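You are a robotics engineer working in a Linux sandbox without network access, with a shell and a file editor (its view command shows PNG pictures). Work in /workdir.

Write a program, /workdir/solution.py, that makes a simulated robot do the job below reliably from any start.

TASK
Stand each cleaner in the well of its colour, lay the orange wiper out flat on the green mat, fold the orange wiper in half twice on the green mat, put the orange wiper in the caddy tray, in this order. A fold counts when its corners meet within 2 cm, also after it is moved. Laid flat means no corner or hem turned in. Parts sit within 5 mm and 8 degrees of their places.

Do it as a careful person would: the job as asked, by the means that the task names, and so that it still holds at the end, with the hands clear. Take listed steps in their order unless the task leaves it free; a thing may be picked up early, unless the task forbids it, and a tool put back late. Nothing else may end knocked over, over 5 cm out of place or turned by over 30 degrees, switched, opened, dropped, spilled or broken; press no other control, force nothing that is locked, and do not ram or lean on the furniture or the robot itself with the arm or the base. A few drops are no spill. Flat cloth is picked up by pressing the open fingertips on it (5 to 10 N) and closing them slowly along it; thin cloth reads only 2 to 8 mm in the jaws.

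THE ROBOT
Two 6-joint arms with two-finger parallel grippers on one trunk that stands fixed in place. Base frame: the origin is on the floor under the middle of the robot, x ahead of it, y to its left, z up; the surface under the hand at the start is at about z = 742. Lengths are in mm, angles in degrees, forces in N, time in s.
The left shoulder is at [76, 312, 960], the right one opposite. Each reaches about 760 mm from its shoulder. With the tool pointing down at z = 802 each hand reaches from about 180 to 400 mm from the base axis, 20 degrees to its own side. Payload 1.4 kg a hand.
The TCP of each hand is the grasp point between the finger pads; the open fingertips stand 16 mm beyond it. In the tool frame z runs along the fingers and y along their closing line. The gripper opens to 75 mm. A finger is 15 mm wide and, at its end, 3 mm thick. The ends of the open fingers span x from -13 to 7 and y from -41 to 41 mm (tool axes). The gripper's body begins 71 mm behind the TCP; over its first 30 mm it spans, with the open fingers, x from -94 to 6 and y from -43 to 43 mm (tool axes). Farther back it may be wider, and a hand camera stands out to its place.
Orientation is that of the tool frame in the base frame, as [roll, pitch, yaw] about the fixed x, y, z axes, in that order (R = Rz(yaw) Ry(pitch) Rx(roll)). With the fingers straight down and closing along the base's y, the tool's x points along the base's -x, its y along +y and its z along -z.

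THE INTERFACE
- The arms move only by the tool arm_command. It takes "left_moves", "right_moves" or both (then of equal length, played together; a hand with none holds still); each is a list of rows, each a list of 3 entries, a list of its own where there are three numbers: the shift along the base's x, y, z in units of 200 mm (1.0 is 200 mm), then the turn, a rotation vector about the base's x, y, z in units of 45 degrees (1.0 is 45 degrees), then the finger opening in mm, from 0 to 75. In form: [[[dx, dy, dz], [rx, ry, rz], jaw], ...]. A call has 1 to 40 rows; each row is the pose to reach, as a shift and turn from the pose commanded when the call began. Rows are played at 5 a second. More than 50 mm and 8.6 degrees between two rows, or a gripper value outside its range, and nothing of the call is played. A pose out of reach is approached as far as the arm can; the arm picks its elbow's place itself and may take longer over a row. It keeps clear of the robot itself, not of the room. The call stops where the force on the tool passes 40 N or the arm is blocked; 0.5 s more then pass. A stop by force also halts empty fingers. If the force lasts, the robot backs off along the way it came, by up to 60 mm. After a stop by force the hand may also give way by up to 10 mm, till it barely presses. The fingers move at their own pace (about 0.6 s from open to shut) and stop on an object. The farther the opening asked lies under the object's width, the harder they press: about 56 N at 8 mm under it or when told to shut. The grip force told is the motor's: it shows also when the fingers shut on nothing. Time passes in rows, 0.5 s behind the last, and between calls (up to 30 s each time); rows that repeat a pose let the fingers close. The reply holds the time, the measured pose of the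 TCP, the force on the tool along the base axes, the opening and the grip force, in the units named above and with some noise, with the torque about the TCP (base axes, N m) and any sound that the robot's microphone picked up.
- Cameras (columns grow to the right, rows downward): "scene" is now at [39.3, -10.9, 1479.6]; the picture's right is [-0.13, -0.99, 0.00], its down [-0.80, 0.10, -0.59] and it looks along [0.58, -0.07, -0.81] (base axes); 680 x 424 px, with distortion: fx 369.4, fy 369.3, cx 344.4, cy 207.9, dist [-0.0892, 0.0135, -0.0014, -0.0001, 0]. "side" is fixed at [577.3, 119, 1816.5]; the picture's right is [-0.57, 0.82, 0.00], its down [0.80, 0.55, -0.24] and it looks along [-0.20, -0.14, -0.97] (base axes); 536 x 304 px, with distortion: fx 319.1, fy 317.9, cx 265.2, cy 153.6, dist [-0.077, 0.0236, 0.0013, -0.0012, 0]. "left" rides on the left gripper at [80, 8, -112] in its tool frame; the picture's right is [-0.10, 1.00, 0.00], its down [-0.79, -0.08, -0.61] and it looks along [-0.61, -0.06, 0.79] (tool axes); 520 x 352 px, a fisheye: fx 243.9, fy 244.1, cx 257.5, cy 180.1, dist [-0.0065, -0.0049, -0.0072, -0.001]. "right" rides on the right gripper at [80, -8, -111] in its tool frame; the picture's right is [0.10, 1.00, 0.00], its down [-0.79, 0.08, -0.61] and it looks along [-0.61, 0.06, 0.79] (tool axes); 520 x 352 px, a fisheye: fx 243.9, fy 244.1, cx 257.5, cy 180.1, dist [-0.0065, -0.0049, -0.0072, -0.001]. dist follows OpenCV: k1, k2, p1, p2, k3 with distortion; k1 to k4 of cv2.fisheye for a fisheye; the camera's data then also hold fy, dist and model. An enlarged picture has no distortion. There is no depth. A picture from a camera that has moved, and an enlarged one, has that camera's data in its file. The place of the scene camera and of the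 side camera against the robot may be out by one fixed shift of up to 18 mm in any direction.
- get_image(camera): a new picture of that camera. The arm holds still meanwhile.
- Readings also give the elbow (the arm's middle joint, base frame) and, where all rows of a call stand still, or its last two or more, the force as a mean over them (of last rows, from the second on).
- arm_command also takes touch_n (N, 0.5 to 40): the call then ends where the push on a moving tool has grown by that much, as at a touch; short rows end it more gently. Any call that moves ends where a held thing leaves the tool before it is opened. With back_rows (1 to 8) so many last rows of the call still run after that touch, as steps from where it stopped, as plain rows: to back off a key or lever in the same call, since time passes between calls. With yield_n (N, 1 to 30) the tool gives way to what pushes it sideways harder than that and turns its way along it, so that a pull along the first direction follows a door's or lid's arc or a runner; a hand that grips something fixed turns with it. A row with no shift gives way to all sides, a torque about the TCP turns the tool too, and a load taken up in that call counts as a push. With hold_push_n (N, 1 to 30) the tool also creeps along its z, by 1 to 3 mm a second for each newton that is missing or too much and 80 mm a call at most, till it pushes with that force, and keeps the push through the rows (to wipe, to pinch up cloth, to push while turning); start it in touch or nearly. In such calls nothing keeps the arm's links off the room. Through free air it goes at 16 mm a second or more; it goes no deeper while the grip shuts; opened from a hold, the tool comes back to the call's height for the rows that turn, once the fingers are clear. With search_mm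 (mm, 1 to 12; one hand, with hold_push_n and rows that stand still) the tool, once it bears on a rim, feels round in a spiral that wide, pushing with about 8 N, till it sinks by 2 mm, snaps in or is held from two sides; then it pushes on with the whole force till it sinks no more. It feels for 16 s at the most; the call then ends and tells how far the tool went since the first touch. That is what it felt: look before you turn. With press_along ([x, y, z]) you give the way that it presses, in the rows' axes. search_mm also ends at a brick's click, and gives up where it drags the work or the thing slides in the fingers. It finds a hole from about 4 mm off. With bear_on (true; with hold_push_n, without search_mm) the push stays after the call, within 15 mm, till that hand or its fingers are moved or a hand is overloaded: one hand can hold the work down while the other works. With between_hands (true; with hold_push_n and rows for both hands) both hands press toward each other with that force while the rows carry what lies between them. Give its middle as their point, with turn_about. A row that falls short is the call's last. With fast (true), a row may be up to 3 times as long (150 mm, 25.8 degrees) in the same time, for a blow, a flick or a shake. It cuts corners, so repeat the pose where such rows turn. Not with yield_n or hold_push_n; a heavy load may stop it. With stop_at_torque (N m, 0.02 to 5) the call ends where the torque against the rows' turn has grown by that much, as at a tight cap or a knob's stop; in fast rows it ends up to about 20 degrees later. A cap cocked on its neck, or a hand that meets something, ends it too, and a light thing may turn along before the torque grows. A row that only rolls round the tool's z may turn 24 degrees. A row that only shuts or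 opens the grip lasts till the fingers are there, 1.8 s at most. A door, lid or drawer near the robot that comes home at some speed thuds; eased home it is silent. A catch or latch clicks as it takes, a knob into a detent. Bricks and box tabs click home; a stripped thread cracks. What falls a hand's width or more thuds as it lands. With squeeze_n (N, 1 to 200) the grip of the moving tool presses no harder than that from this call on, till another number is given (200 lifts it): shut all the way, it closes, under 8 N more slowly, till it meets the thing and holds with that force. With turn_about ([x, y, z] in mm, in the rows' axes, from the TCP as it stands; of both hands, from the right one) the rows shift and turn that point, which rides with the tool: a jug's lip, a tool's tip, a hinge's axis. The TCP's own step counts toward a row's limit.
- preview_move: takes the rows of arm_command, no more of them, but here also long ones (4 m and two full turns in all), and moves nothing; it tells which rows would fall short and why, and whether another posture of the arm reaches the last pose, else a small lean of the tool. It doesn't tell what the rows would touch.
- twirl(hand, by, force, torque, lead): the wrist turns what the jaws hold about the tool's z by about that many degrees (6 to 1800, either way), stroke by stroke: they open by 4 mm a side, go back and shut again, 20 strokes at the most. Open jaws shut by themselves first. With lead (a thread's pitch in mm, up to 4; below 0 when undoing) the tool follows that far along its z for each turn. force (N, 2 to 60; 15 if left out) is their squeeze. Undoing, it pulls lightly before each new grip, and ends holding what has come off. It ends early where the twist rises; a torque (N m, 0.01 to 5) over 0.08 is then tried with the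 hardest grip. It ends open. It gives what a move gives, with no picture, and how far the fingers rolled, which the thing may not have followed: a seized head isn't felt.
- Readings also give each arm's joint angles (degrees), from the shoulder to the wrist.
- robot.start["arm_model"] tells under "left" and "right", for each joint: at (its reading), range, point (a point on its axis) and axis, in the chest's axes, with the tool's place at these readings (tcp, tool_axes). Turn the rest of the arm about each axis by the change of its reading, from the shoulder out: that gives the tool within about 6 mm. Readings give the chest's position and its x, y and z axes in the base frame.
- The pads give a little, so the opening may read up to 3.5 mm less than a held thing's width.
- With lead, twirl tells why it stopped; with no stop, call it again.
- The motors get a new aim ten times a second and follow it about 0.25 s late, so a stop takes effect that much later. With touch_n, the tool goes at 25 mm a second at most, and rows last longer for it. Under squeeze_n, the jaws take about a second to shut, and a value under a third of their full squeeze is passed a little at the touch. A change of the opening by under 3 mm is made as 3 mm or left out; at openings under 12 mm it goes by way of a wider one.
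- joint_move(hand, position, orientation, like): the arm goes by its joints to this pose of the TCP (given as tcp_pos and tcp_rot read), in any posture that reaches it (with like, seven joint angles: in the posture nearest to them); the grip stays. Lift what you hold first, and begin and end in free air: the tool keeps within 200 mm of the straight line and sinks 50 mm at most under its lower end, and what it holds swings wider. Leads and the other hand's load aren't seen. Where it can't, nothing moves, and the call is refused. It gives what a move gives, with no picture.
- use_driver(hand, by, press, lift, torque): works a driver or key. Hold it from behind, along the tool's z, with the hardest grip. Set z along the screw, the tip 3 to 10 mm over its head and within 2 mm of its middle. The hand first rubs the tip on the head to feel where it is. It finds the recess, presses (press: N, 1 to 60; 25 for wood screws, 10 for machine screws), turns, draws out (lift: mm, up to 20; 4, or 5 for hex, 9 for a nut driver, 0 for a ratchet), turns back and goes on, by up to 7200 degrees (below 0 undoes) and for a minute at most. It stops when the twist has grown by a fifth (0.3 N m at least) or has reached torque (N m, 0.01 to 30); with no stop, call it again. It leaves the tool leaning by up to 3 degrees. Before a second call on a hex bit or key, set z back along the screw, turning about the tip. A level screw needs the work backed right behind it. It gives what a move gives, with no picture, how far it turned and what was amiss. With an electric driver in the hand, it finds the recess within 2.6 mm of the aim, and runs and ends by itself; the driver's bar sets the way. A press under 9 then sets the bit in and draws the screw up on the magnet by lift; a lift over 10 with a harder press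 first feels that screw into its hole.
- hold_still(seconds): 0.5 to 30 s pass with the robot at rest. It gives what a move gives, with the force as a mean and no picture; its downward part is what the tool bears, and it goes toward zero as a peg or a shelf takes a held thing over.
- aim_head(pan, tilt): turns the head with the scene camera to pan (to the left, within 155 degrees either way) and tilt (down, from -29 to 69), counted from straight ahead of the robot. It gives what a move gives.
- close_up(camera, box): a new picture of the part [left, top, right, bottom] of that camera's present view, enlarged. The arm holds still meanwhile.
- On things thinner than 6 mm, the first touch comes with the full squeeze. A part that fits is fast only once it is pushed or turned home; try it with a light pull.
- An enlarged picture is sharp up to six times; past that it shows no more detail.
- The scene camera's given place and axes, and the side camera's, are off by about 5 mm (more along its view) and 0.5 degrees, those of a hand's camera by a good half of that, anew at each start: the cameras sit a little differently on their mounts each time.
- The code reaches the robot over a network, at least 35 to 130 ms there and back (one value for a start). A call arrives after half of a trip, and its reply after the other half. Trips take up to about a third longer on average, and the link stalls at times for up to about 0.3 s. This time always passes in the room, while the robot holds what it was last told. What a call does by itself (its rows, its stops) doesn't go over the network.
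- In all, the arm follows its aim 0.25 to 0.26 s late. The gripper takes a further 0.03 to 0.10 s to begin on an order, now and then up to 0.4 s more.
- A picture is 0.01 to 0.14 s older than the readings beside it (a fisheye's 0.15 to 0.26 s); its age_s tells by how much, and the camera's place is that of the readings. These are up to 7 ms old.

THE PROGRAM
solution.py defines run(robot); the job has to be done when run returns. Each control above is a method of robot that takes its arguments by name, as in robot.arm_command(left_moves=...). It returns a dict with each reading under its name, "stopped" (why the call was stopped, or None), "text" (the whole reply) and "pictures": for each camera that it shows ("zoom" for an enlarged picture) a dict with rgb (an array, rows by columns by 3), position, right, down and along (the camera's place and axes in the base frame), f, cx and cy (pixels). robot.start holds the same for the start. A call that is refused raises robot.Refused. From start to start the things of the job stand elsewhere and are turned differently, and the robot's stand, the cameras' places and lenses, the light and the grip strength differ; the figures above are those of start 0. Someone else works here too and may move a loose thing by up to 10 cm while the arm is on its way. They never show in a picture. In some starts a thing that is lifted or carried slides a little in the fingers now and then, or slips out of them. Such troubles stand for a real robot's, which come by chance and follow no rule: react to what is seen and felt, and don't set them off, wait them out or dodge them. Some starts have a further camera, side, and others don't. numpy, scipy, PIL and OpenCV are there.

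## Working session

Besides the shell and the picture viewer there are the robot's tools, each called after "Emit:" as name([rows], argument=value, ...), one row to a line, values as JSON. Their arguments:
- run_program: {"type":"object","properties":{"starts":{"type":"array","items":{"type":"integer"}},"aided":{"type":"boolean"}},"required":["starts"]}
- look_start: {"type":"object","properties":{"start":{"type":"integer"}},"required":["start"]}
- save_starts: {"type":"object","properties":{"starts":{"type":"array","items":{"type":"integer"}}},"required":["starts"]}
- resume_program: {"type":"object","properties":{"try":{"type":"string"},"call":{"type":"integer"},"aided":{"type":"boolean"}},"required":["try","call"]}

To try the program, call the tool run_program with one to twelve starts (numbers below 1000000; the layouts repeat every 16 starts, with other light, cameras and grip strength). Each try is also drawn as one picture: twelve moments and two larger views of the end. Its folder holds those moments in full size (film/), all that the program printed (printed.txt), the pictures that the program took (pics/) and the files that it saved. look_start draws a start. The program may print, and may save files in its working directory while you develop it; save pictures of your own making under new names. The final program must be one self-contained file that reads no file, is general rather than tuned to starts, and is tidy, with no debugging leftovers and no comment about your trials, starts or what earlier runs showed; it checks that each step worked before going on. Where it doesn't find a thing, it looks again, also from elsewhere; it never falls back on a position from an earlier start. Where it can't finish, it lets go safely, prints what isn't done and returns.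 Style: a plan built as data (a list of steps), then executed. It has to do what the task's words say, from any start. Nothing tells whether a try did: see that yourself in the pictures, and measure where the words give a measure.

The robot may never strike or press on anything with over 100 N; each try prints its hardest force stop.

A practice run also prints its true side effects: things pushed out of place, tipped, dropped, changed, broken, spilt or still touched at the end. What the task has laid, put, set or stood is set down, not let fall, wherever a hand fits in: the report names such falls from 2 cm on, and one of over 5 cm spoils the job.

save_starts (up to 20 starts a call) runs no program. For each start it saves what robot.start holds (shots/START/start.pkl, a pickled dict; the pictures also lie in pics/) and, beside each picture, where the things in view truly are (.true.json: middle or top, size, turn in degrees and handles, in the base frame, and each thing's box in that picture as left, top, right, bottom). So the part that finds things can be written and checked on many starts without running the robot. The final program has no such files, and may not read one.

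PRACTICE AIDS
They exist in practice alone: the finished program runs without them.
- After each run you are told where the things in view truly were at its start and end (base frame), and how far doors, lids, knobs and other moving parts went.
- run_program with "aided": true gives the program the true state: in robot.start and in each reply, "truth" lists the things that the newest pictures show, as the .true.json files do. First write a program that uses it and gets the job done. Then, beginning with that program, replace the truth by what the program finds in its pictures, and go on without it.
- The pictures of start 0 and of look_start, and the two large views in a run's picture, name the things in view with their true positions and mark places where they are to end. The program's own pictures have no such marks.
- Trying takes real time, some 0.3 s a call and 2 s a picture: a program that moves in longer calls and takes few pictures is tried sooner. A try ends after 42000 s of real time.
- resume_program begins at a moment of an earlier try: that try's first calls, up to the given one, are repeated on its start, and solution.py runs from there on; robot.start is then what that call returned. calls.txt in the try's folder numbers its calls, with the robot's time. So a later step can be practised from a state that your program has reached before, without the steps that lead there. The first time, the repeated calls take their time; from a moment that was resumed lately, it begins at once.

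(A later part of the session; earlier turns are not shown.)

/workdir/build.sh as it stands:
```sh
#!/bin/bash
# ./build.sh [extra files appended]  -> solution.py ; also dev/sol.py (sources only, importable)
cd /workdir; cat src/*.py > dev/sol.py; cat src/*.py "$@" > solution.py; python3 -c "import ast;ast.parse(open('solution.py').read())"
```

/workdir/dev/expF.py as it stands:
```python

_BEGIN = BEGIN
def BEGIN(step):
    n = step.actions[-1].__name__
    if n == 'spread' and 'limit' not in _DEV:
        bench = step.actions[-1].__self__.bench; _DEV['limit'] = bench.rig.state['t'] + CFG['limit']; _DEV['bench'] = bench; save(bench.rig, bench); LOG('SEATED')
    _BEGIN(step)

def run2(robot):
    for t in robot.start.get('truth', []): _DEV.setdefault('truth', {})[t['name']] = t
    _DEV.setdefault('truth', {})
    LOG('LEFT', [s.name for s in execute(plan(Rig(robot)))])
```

```bash
cd /workdir; ./build.sh dev/devtools.py dev/setup.py dev/expF.py >/dev/null; cd /tmp/dry && timeout 500 python k.py fold1 fold2 stow 2>&1 | tail -30; cd /workdir; cat src/80_fold.py
```

```text
(360, -95)
   fold1 29 s cpu 2 room/clear/gap/limb/tilt [  6  28  78  12 -25]     
   fold2 14 s cpu 1 room/clear/gap/limb/tilt [  9  24  99  99 -25]     
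   stow 59 s cpu 2 room/clear/gap/limb/tilt [  6  15  72  75 -55]     r[ 350 -120  783]
(410, -245)
   fold1 30 s cpu 2 room/clear/gap/limb/tilt [  9  26  90  54 -25]     
   fold2 13 s cpu 1 room/clear/gap/limb/tilt [ 12  25  99  99 -25]     
   stow 59 s cpu 2 room/clear/gap/limb/tilt [  9   9  72  79 -55]  r[340 141 755]   r[ 350 -243  783]
(360, -245)
   fold1 30 s cpu 2 room/clear/gap/limb/tilt [  9  21  92  68 -25]     
   fold2 13 s cpu 1 room/clear/gap/limb/tilt [ 15  15  99  99 -25]     
   stow 60 s cpu 3 room/clear/gap/limb/tilt [  5  11  72  79 -55]  r[290 141 755]   r[ 350 -243  783]
(360, -45)
   fold1 29 s cpu 2 room/clear/gap/limb/tilt [  8  26  85  14 -25]     
   fold2 14 s cpu 1 room/clear/gap/limb/tilt [  9  24  99  99 -25]     
   stow 59 s cpu 2 room/clear/gap/limb/tilt [  9  11  72  71 -55]  r[290 341 755]   r[350 -70 783]
(360, -195)
   fold1 31 s cpu 2 room/clear/gap/limb/tilt [  1  22  66  11 -25] l[389 -24 786]    
   fold2 13 s cpu 1 room/clear/gap/limb/tilt [ 12  23  99  99 -25]     
   stow 60 s cpu 3 room/clear/gap/limb/tilt [  8  13  72  81 -55]     r[ 350 -200  804]
(410, -145)
   fold1 30 s cpu 2 room/clear/gap/limb/tilt [  9  26  85  28 -25]     
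   fold2 13 s cpu 1 room/clear/gap/limb/tilt [  9  25  99  99 -25]     
   stow 59 s cpu 2 room/clear/gap/limb/tilt [  5  15  72  83 -55]     r[ 350 -170  803]


class Folder(Spreader):
    """Folding the flat wiper and putting it in the tray."""

    def __init__(self, bench):
        super().__init__(bench)
        self.aims = {"left": 0.0, "right": 0.0}
        self.lean, self.open_corner = 0.0, None

    def overhang(self, hand, ahead):
        """How much farther the wiper's edge runs ahead of the fingers that hold it than back from them."""
        picture = self.rig.look(hand)
        cloth = ndimage.binary_opening(wiper_in(picture), iterations=3)
        points = picture.places(np.argwhere(cloth)[:, ::-1], MAT_Z + 3) - self.rig.tip(hand)[:2]
        spans = np.sort(points[(abs(points @ leftward(ahead)) < 45) & (length(points) < 172)] @ ahead)
        if len(spans) < 200 or spans[-5] - spans[4] < 250:
            raise Trouble(f"the {hand} hand's camera does not show a whole, smooth edge")
        LOG('overhang', hand, spans[[4, -5]], spans[[4, -5]].sum()); SHOT(picture, 'over', extra=dict(place=self.rig.tip(hand), inward=-SIDE[hand] * leftward(ahead)))  #dev
        # The far hem is curled up and so looks farther, the more so on the left, where it was not bent back.
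        return spans[4] + spans[-5] - (7 if hand == "left" else 3)

    def take_middles(self, edges):
        """Pinch the side edges in their middles; a hand that misses aims better the next time."""
        ahead = leftward(unit(edges["right"] - edges["left"]))
        self.laid = False
        for depth in (9, 13, 17):
            if self.pinch(self.stances({
                    hand: Hold(edge + self.aims[hand] * ahead - depth * SIDE[hand] * leftward(ahead),
                               heading(ahead) - 90 * SIDE[hand], 3, 49, period=360, roll=-0.2 * (hand == "right"))
                    for hand, edge in edges.items() if not self.holds([hand])})):
                break
        if not self.holds():
            raise Trouble("the fingers have missed the wiper")
        overhangs = {hand: self.overhang(hand, ahead) for hand in HANDS}
        self.aims = {hand: np.clip(self.aims[hand] + 0.18 * np.clip(overhangs[hand], -25, 25), -8, 8) for hand in HANDS}
        LOG('AIMS', self.aims)  #dev
        if abs(overhangs["left"]) > 17.5 or abs(overhangs["right"]) > 13.5:
            raise Trouble("the fingers have missed the middle of the wiper")

    def fold_once(self):
        """Lift the wiper along its middle, so that its halves hang side by side, and draw it down onto the mat.

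        The right hand keeps its end of the crease for the next fold."""
        rig, corners, y = self.rig, self.outline().quad(0), self.bench.mat[1]
        # It is mostly the far hem that is curled and so looks short.
        self.take_middles({hand: near + (0.15 * length(far - near) + 0.35 * WIPER_SIZE) * unit(far - near)
                           for hand, (near, far) in (("left", corners[:1:-1]), ("right", corners[:2]))})
        gap, run = length(rig.tip("left") - rig.tip("right")), np.clip(self.bench.tray[0][0] - 245, 52, 70)
        leans = {hand: lean_of(rig.pose(hand)) for hand in HANDS}

        def leg(ahead, height, tilt=0):
            return {hand: Pose(vec(333 + ahead, np.clip(-200, y - 25, y + 12) + SIDE[hand] * gap / 2, MAT_Z + height),
                               turn([0, tilt, 0]) @ tool(-90 * SIDE[hand], leans[hand])) for hand in HANDS}

        self.lead([{hand: Pose(at_height(rig.tip(hand), MAT_Z + 160), rig.pose(hand).rot) for hand in HANDS},
                   leg(-125, 160), leg(-125, 138)], 22, self.HEM)
        rig.wait(0.6)
        JAWS(self, 'hang')  #dev
        if not self.holds():
            raise Trouble("the wiper has slipped out of the fingers")
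        self.lead([leg(-92, 115), leg(-43, 79, 8), leg(21, 27, 25), leg(run, 17, 25)], 22, self.HEM)
        JAWS(self, 'laid')  #dev
        self.last_held, self.lean = [rig.tip(hand)[:2] for hand in HANDS], leans["right"]
        self.leave_crease("left")

    def leave_crease(self, hand):
        tip, rot = self.rig.tip(hand), self.rig.pose(hand).rot
        self.rig.stand({hand: [15, 30]})
        self.lead([{hand: Pose(tip + shift, rot)} for shift in ([22, 0, 9], [30, 0, 53])], 20)
        self.bench.park(hand)

    def fold_again(self):
        """Lead the right end of the crease, low and on a half circle, to its left end: the fold rolls along behind it."""
        rig, corner, (goal, start) = self.rig, self.outline().quad(0)[3], self.last_held
        centre, radius, left = (goal + start) / 2, length(goal - start) / 2, unit(goal - start)

        def leg(swing, reach, height, tilt=-25):
            azimuth = heading(left) - swing
            return {"right": Pose(at_height(centre - reach * radius * toward(azimuth), MAT_Z + height),
                                  turn(vec(tilt * toward(azimuth), 0)) @ tool(azimuth, self.lean))}

        self.lead([leg(4, 1, 40, 5), leg(15, 0.97, 48, -15)] + [leg(swing, 0.95, 40) for swing in range(30, 151, 15)]
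                  + [leg(160, 0.98, 32), leg(169, 1, 22)], 16, (0, 1, 0))
        if not self.holds(["right"]):
            raise Trouble("the wiper has slipped out of the fingers")
        TAG('swung')  #dev
        # The upper corners still stand out over the hem. They move to the left as much as the crease moves ahead.
        offsets = (self.outline().points - corner) @ np.array([leftward(left), left]).T
        offsets = offsets[offsets[:, 0] > offsets[:, 0].max() - 12]
        short, long = np.clip(offsets[np.argmax(offsets.sum(axis=1))], (0, -65), (55, -5)) + [5, -6]
        LOG('short', short, 'long', long); HAND('right')  #dev
        end = shifted(rig.pose("right"), -vec((long + 1.06 * short) * left + short * leftward(left), 0))
        rig.settle({"right": self.bench.aloft("right", tip_of(end), end.rot)})
        VIEW(self, 'laid'); HAND('right')  #dev
        self.leave_crease("right")
        self.open_corner = corner

    def hold_down(self, place):
        self.hover(self.stances({"left": Hold(place, 0, 60, 10)}), 32)
        self.press(["left"], 5, 14)
        HAND('left', f'pressed {place}')  #dev

    def pat(self, places):
        for place in places:
            self.hold_down(place)
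            self.raise_hands(["left"], 40)
        self.bench.park("left")

    def press_corners(self):
        """Press the four corners down on each other, so that a curled one stays closer to the rest."""
        TAG('unpressed')  #dev
        shape = self.outline()
        self.pat(shape[shape.ends(0)[3]] + [(5, -7), (-3, 1)])

    def lip(self, hand):
        """The end of the hand's lower finger."""
        pose = self.rig.pose(hand)
        return pose.pos + pose.rot @ vec(0, SIDE[hand] * self.rig.width(hand) / 2, 16)

    @staticmethod
    def scoop(hand, place, height, way, roll=55, opening=30):
        """The pose that puts the lip over a place, with the hand rolled so that its fingers point one way."""
        rot = turn(vec(-roll * leftward(way), 0)) @ tool(heading(way) + 90 * SIDE[hand], 0)
        return Pose(at_height(place, MAT_Z + height) - rot @ vec(0, SIDE[hand] * opening / 2, 16), rot)

    def is_half(self):
        shape = self.outline()
        corners = shape.quad(0)
        sides, cuts = length(np.roll(corners, -1, axis=0) - corners), length(shape.nearest(corners) - corners)
        LOG('half?', sides, cuts)  #dev
        return (self.holds(["right"]) and 0.45 < shape.share < 0.53
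                and all(abs(sides - [150, 294, 147, 298]) < [11, 16, 10, 9]) and all(cuts[[0, 3]] < [12, 18]))

    def is_quarter(self):
        shape = self.outline()
        corners = shape.quad(0)
        sides, cuts = length(np.roll(corners, -1, axis=0) - corners), length(shape.nearest(corners) - corners)
        LOG('quarter?', sides, cuts, self.open_corner is not None and corners[3] - self.open_corner)  #dev
        return (self.open_corner is not None and length(corners[3] - self.open_corner) < 18
                and 0.22 < shape.share < 0.27 and abs(sides - 148).max() < 14 and cuts[3] < 11)

    def in_tray(self, picture, height):
        """The wiper's outline, were it so high over the tray's floor: how far ahead and to the left of its middle."""
        tray, yaw = self.bench.tray
        points = picture.places(outline(largest(wiper_in(picture))), FLOOR_Z + height)
        SHOT(picture, 'tray' if height > 9 else 'trail', extra=dict(mat=self.bench.mat, border=points, tray=self.bench.tray)); DIST('== tray 0.0' if height > 9 else 'trail', self.bench)  #dev
        if len(points) < 40:
            raise Trouble("the wiper is not to be seen at the tray")
        return (points - tray) @ toward(yaw + vec(0, 90)).T

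    def over_tray(self):
        tray, yaw = self.bench.tray
        return self.rig.look_at("scene", at_height(tray + 190 * toward(yaw + vec(45, 135, 225, 315)), FLOOR_Z))

    def is_stowed(self):
        return abs(self.in_tray(self.over_tray(), 20)).max() < 104

    def gather(self, edge, inward):
        """Slip the right hand's lip under the round crease, and shut the fingers on it."""
        rig, hand = self.rig, "right"
        self.bench.travel({hand: self.scoop(hand, edge - 16 * inward, 28, inward)}, {hand: 36})
        rig.settle({hand: self.scoop(hand, edge - 10 * inward, 12, inward, opening=36)})
        self.press([hand], 3)
        floor = self.lip(hand)[2] - 2.4
        self.slide({hand: edge + 11 * inward + (rig.tip(hand) - self.lip(hand))[:2]}, 3)
        jaws = [30, 24, 18, 13, 0, 0]
        track = [self.scoop(hand, edge + depth * inward, floor - MAT_Z + height, inward, opening=jaw)
                 for depth, height, jaw in zip((12, 13, 13, 13, 13, 13), (3, 4, 5, 6, 7, 7), jaws)]
        rig.play({hand: list(map(rig.arms[hand].told, track))}, {hand: jaws})

    def stow(self):
        """Take the folded wiper by its last crease, swing it round and draw it over the rim into the tray."""
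        rig, shape = self.rig, self.outline()
        corners = shape.quad(0)
        way = leftward(unit(corners[0] - corners[1]))
        edge = shape.nearest(corners[:2].mean(axis=0)) + 2 * way
        self.hold_down(shape[shape.ends(0)[3]] + [16, -24])  # or the fingers would draw the top layer in
        self.gather(edge, -way)
        self.raise_hands(["left"], 40)
        self.bench.park("left")
        rig.move({"right": self.scoop("right", edge - 8 * way, 14, -way, 15, 0)}, 10)
        PEEK(self, 'taken', 'right')  #dev
        if not self.holds(["right"]):
            raise Trouble("the fingers have missed the crease")
        (tray, yaw), rot = self.bench.tray, rig.pose("right").rot
        across, grip = toward(yaw + 90), rig.tip("right")[:2]
        pivot = grip + max(grip[1] - self.bench.mat[1] - 58, -100) * way + 12 * leftward(way)
        about = np.interp(tray[1], (200, 270), (169, 178)) + wrap(yaw - 90 - heading(way))  # as the wrist allows

        def draw(place, height, swivel=about):
            tip = vec(max(place[0], 289), place[1], MAT_Z + height)  # clear of the robot's own shelf
            self.lead([{"right": Pose(tip, turn(min(swivel, about) * UP) @ rot)}], 16, (0, 0, 2.5))

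        for swivel in range(0, 193, 24):
            draw(pivot + 113 * toward(heading(way) + swivel - 6), 16, swivel)
        for left, near, height in ((-135, 8, 40), (-35, 7, 48), (18, 5, 28), (43, 3, 14)):
            draw(tray + left * across + near * leftward(across), height)
            if height == 48: VIEW(self, 'tow', pivot + [0, 70 + 3 * height]); JAWS(self, 'tow'); HAND('right')  #dev
        more = min(-80 - self.in_tray(rig.look("right"), 6)[:, 1].min(), 22)
        LOG('> more', more); HAND('right', '> end')  #dev
        if more > 3:
            draw(tray + (43 + more) * across + 3 * leftward(across), 14)
        rig.stand({"right": [14, 26]})
        self.raise_hands(["right"], 50)
        self.bench.park("right")

    def press_in_tray(self):
        """The way over the rim loosens the corners: press them down again, as near to them as the hand has room."""
        (tray, yaw), points, outward = self.bench.tray, self.in_tray(self.over_tray(), 10), vec(1, -1)
        corner = points[np.argmax(points @ outward)]
        spots = [np.clip(corner - inset * outward, -most, most) for inset, most in ((20, 54), (4, 64))]
        self.pat(tray + spots @ toward(yaw + vec(0, 90)))
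```

```bash
cd /workdir; cat src/60_cloth.py
```

```text
# ---------------------------------------------------------------- the wiper

# How to set the open fingertips down to either side of a spot. The hand's azimuth may be off by about play, or by a
# whole period. With sweep 0 the fingers meet at the spot; with 1 or -1 the one to the left or right stays where it
# is, and the other, lowered by a roll of the hand, comes to it.
Hold = namedtuple("Hold", "spot azimuth play opening sweep period roll", defaults=(56, 0, 180, 0))
Stance = namedtuple("Stance", "pose opening shift")


def wiper_in(picture):
    """The wiper's pixels, without the dim glow that it casts on a hand."""
    orange, brightness = mask_of(picture, "orange"), picture.rgb.max(axis=-1)
    return orange & (brightness > 0.35 * np.median(np.append(brightness[orange], 0)))


class Outline:
    """The wiper's outline on the table, anticlockwise, a point every 2 mm."""

    def __init__(self, picture):
        cloth = largest(wiper_in(picture))
        points = picture.places(outline(cloth), MAT_Z + 3)
        if len(points) < 40:
            raise Trouble("the wiper is not to be seen")
        points = ndimage.gaussian_filter1d(points, 1.0, axis=0, mode="wrap")
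        if cv2.contourArea(np.float32(points), True) < 0:
            points = points[::-1]
        closed = np.vstack([points, points[:1]])
        walked = np.cumsum(vec(0, length(np.diff(closed, axis=0))))
        steps = np.arange(0, walked[-1], 2.0)
        self.points = np.stack([np.interp(steps, walked, closed[:, k]) for k in (0, 1)], axis=-1)
        self.share = cv2.contourArea(np.float32(self.points)) / WIPER_SIZE ** 2
        self.middle = self.points.mean(axis=0)
        self.bend = self.turning(15)
        self.plain = self.plainness(picture, ndimage.binary_erosion(cloth))

    def __getitem__(self, k):
        return self.points[k % len(self.points)]

    def turning(self, span):
        """By how many degrees the outline turns at each of its points."""
        k = np.arange(len(self.points))
        return wrap(heading(self[k + span] - self[k]) - heading(self[k] - self[k - span]))

    def plainness(self, picture, cloth):
        """From 0 to 1 for each point: a hem on the mat has the wiper's plain colour, a fold has lights and shades."""
        k = np.arange(len(self.points))
        band = self.points + np.multiply.outer(np.arange(2.5, 20, 1.5), leftward(unit(self[k + 3] - self[k - 3])))
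        plain = np.median(picture.rgb[cloth], axis=0)
        shade = length(cv2.GaussianBlur((picture.rgb - plain) * cloth[..., None], (0, 0), 1.2)) / length(plain)
        return np.interp(sample(shade, picture.pixels(at_height(band, MAT_Z + 3))).max(axis=0), (0.05, 0.13), (1, 0))

    def inward(self, k):
        return unit(leftward(unit(self[k + 18] - self[k]) - unit(self[k - 18] - self[k])))

    def corners(self):
        """The places where the outline comes to a point, each with how far it is from a clean right angle."""
        peaks = (self.bend == ndimage.maximum_filter1d(self.bend, 25, mode="wrap")) & (self.bend > 45)
        flaw = 0.6 * abs(self.bend - 90) + 0.7 * np.maximum(65 - self.turning(5), 0)
        return [(k, flaw[k]) for k in np.flatnonzero(peaks)]

    def straight_from(self, k, way):
        """The far end of the nearly straight stretch that runs from point k one way, and its worth."""
        best = (-np.inf, k)
        for count in range(40, 175):
            end = (k + way * count) % len(self.points)
            chord = self[end] - self[k]
            bulge = abs((self[k + way * np.arange(count)] - self[k]) @ leftward(unit(chord))).max()
            if length(chord) > WIPER_SIZE + 12 or bulge > 36:
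                break
            best = max(best, (length(chord) - 4 * bulge + 0.6 * min(self.bend[end], 90), end))
        return best[::-1]

    def quad(self, ahead):
        """Where the lines along its four sides meet, seen toward ahead: near right, far right, far left, near left."""
        yaw = ahead + wrap(cv2.minAreaRect(np.float32(self.points))[2] - ahead, 90)
        normals = toward(yaw + vec(180, 270, 0, 90))
        out = self.points @ normals.T
        nearest, lines = np.argmax(out - out.max(axis=0), axis=1), []
        for side, normal in enumerate(normals):
            points = self.points[nearest == side]
            along = points @ leftward(normal)
            points = points[abs(along - (along.max() + along.min()) / 2) < 0.42 * np.ptp(along) + 1]
            way, point = cv2.fitLine(np.float32(points), cv2.DIST_L1, 0, 0.01, 0.01).reshape(2, 2)
            normal = leftward(way) if abs(way @ normal) < 0.5 else normal
            lines.append(vec(normal, -normal @ point))
        meets = np.cross(lines, np.roll(lines, -1, axis=0))
        return meets[:, :2] / meets[:, 2:]

    def ends(self, ahead):
        """Its points that stand out farthest toward the corners of its quad."""
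        corners = self.quad(ahead)
        outward = unit(corners - np.roll(corners, 1, axis=0)) + unit(corners - np.roll(corners, -1, axis=0))
        return np.argmax(self.points @ outward.T, axis=0)

    def bluntness(self):
        """How much is missing from each corner, judged both by its whole sides and by their last few centimetres."""
        corners, missing = self.quad(0), []
        for k, end in enumerate(self.ends(0)):
            along = self.points[length(self.points - self[end]) < 32] @ unit(corners[k] - corners[[k - 1, k - 3]]).T
            missing.append(along.max(axis=0).sum() - along.sum(axis=1).max())
        return (missing + length(self.nearest(corners) - corners)) / 2

    def nearest(self, place):
        return self.points[np.argmin(length(self.points - place[..., None, :]), axis=-1)]


class Wiper:
    """Seeing, pinching and carrying the orange wiper."""

    def __init__(self, bench):
        self.bench, self.rig = bench, bench.rig

    def outline(self):
        area = at_height(self.bench.on_mat(vec(-215, -215, 260, 260), vec(-380, 260, -380, 260)), MAT_Z)
        picture = self.rig.look_at("scene", area)
        SEEN(self, picture, Outline(picture))  #dev
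        return Outline(picture)

    def stance(self, hand, hold, walls=()):
        """The way, nearest to the one wished for, to set both fingertips on the table; or None."""
        turns, tips = (grid.ravel() for grid in np.meshgrid(np.arange(-180, 180, 5.0), np.arange(-35, 36, 5.0)))
        off = wrap(turns, hold.period)
        ahead = toward(hold.azimuth + off)
        rots = turn(at_height(hold.roll * (hold.sweep or 1) * ahead, 0)) @ tool(hold.azimuth + turns, tips)
        shifts = at_height(hold.opening / 2 * hold.sweep * leftward(ahead), 0)
        poses = tip_pose(at_height(hold.spot, MAT_Z + 2), rots)
        room = np.min([self.rig.arms[hand].room(shifted(poses, shift)) for shift in (0, shifts + 26 * UP, 26 * UP)], axis=0)
        cost = (abs(off) * 10 / hold.play + 1.5 * np.maximum(abs(off) - hold.play, 0) + 0.5 * abs(tips)
                + 0.1 * abs(wrap(hold.azimuth + turns) + 45 * SIDE[hand]) + 3 * np.maximum(min(14, 2 + hold.play) - room, 0))
        body = np.vstack([gripper_points(hold.opening) + [0, side * hold.opening / 4, 0] for side in {hold.sweep, -hold.sweep}])
        halfway = self.bench.cheapest(hand, shifted(poses, shifts / 2), np.where(room > 4, cost, np.inf), body, walls)
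        if halfway is None:
            return None
        shift = at_height(tip_of(halfway)[:2] - hold.spot, 0)
        return Stance(shifted(halfway, -shift), hold.opening, 2 * shift)

    def stances(self, holds):
        walls, found, limbs = walls_between({hand: hold.spot for hand, hold in holds.items()}), {}, []
        for hand in sorted(holds, key=lambda hand: -holds[hand].spot[0]):
            found[hand] = self.stance(hand, holds[hand], walls[hand] + limbs)
            if not found[hand]:
                raise Trouble("the wiper lies where the hands have no room")
            pose, _, shift = found[hand]
            limbs = [Link(start - lift, end - lift, radius) for lift in (0 * UP, shift + 30 * UP)
                     for start, end, radius in self.rig.arms[hand].limbs(shifted(pose, lift))]
        return found

    def hover(self, stances, height=13):
        """Bring the fingertips to rest just above their spots."""
        self.bench.travel({hand: shifted(stance.pose, (height + 13) * UP) for hand, stance in stances.items()},
                          {hand: stance.opening for hand, stance in stances.items()})
        self.rig.settle({hand: shifted(stance.pose, height * UP) for hand, stance in stances.items()})

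    def bear(self, tracks, force, jaws=None):
        """Play rows while the hands press on the table; tell whether a fold that gave way ended them early."""
        stopped = self.rig.play(tracks, jaws, hold_push_n=force, press_along=[0, 0, -1])
        if stopped and "left the tool" not in stopped:
            raise Trouble(f"a hand has met something: {stopped}")
        return bool(stopped)

    def press(self, hands, force, rows=8):
        for count in (rows, 3, 3, 3):
            self.bear({hand: [self.rig.reading(hand)] * count for hand in hands}, force)
            if all(self.rig.state[hand + "_ft_force"][2] > force / 2 for hand in hands):
                return

    def rub(self, shifts, force=2, opening=None):
        """Move the hands along the table while they press on it."""
        shares = np.linspace(0, 1, 3 + int(max(map(length, shifts.values())) / 7))[1:]
        self.bear({hand: [shifted(self.rig.reading(hand), vec(share * shift, 0)) for share in shares]
                   for hand, shift in shifts.items()}, force, opening and dict.fromkeys(shifts, shares * opening))

    def slide(self, goals, force=2):
        """Rub the fingertips to their goals; the soft arms stay behind at first."""
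        for _ in range(3):
            misses = {hand: goal - self.rig.tip(hand)[:2] for hand, goal in goals.items()}
            if max(map(length, misses.values())) > 3:
                self.rub({hand: miss + 2 * unit(miss) for hand, miss in misses.items()}, force)

    def raise_hands(self, hands, height=30):
        self.rig.try_move({hand: shifted(self.rig.pose(hand), height * UP) for hand in hands}, step=15)

    def pinch(self, stances, height=13):
        self.hover(stances, height)
        return self.nip(stances)

    def nip(self, stances):
        """Press the open fingertips on the cloth, shut them and lift a little; tell whether all have cloth."""
        rig = self.rig
        self.press(stances, 8, 7)
        for hand in stances: HAND(hand, f'down {tip_of(stances[hand].pose)}')  #dev
        for hand in stances:
            rig.arms[hand].lower(0.4 * np.clip(rig.tip(hand)[2] - MAT_Z - 3, -6, 6))
        for _ in range(4):
            jaws = {hand: vec(np.linspace(max(rig.width(hand), 7), 7, 7), 0, 0, 0) for hand in stances}
            tracks = {hand: [shifted(rig.reading(hand), stance.shift * (jaws[hand][0] - jaw) / stance.opening)
                             for jaw in jaws[hand]] for hand, stance in stances.items()}
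            if not self.bear(tracks, 8, jaws):
                break
        for hand in stances: HAND(hand, 'shut')  #dev
        self.raise_hands(stances)
        LOG('NIP', [rig.width(hand) for hand in stances])  #dev
        return self.holds(stances)

    def holds(self, hands=HANDS):
        return all(self.rig.jaw[hand] == 0 and self.rig.width(hand) > 0.5 for hand in hands)

    def lead(self, legs, step=30, stiffness=(0, 0, 0)):
        """Lead the hands along; each leg tells for each of them where its fingertips are to be and its wished turn."""
        rig = self.rig
        routes = {hand: [rig.pose(hand)] for hand in legs[0]}
        for start, end in zip([{hand: Pose(rig.tip(hand), rig.pose(hand).rot) for hand in routes}] + legs, legs):
            count = 1 + int(max(max(length(end[hand].pos - start[hand].pos) / 70,
                                    length(turn_between(start[hand].rot, end[hand].rot)) / 20) for hand in routes))
            for share in np.arange(1, count + 1) / count:
                wishes = {hand: between(start[hand], end[hand], share) for hand in routes}
                walls, limbs = walls_between({hand: wish.pos for hand, wish in wishes.items()}), []
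                for hand in sorted(routes, key=lambda hand: -wishes[hand].pos[0]):
                    pose = self.bench.aloft(hand, *wishes[hand], walls=walls[hand] + limbs, opening=rig.jaw[hand] + 4,
                                            after=routes[hand][-1], stiffness=stiffness)
                    routes[hand].append(shifted(pose, rig.jaw[hand] / 2 * abs(pose.rot[2, 1]) * UP))
                    limbs = rig.arms[hand].limbs(pose)
        rig.move({hand: route[1:] for hand, route in routes.items()}, step)

    def let_go(self, hands=HANDS):
        """Bring what the hands hold down to the mat, open them and draw them aside."""
        rig, bench = self.rig, self.bench
        laden = [hand for hand in hands if self.holds([hand])]
        if laden:
            middle = np.mean([rig.tip(hand) for hand in laden], axis=0)
            shift = (np.clip(middle[:2], bench.mat - 70, bench.mat + 70) - middle[:2]) * (middle[2] > MAT_Z + 60)
            with contextlib.suppress(Trouble):
                self.lead([{hand: Pose(at_height(rig.tip(hand)[:2] + shift, z), rig.pose(hand).rot) for hand in laden}
                           for z in (middle[2], MAT_Z + 20)])
        rig.stand({hand: [max(rig.jaw[hand], opening) for opening in (20, 40)] for hand in hands})
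        bench.park(*sorted(hands, key=lambda hand: rig.tip(hand)[0]))
```

```bash
cd /workdir; ./clean.sh; cp solution.py old/clean_141.py; python -c "import solution"
```

```text
undefined set()
unused set()
unread attrs set()
2021 lines; longest 136
['print(f"Trouble: {trouble}.")', 'print(f"Not done: {step.name}.")']
```

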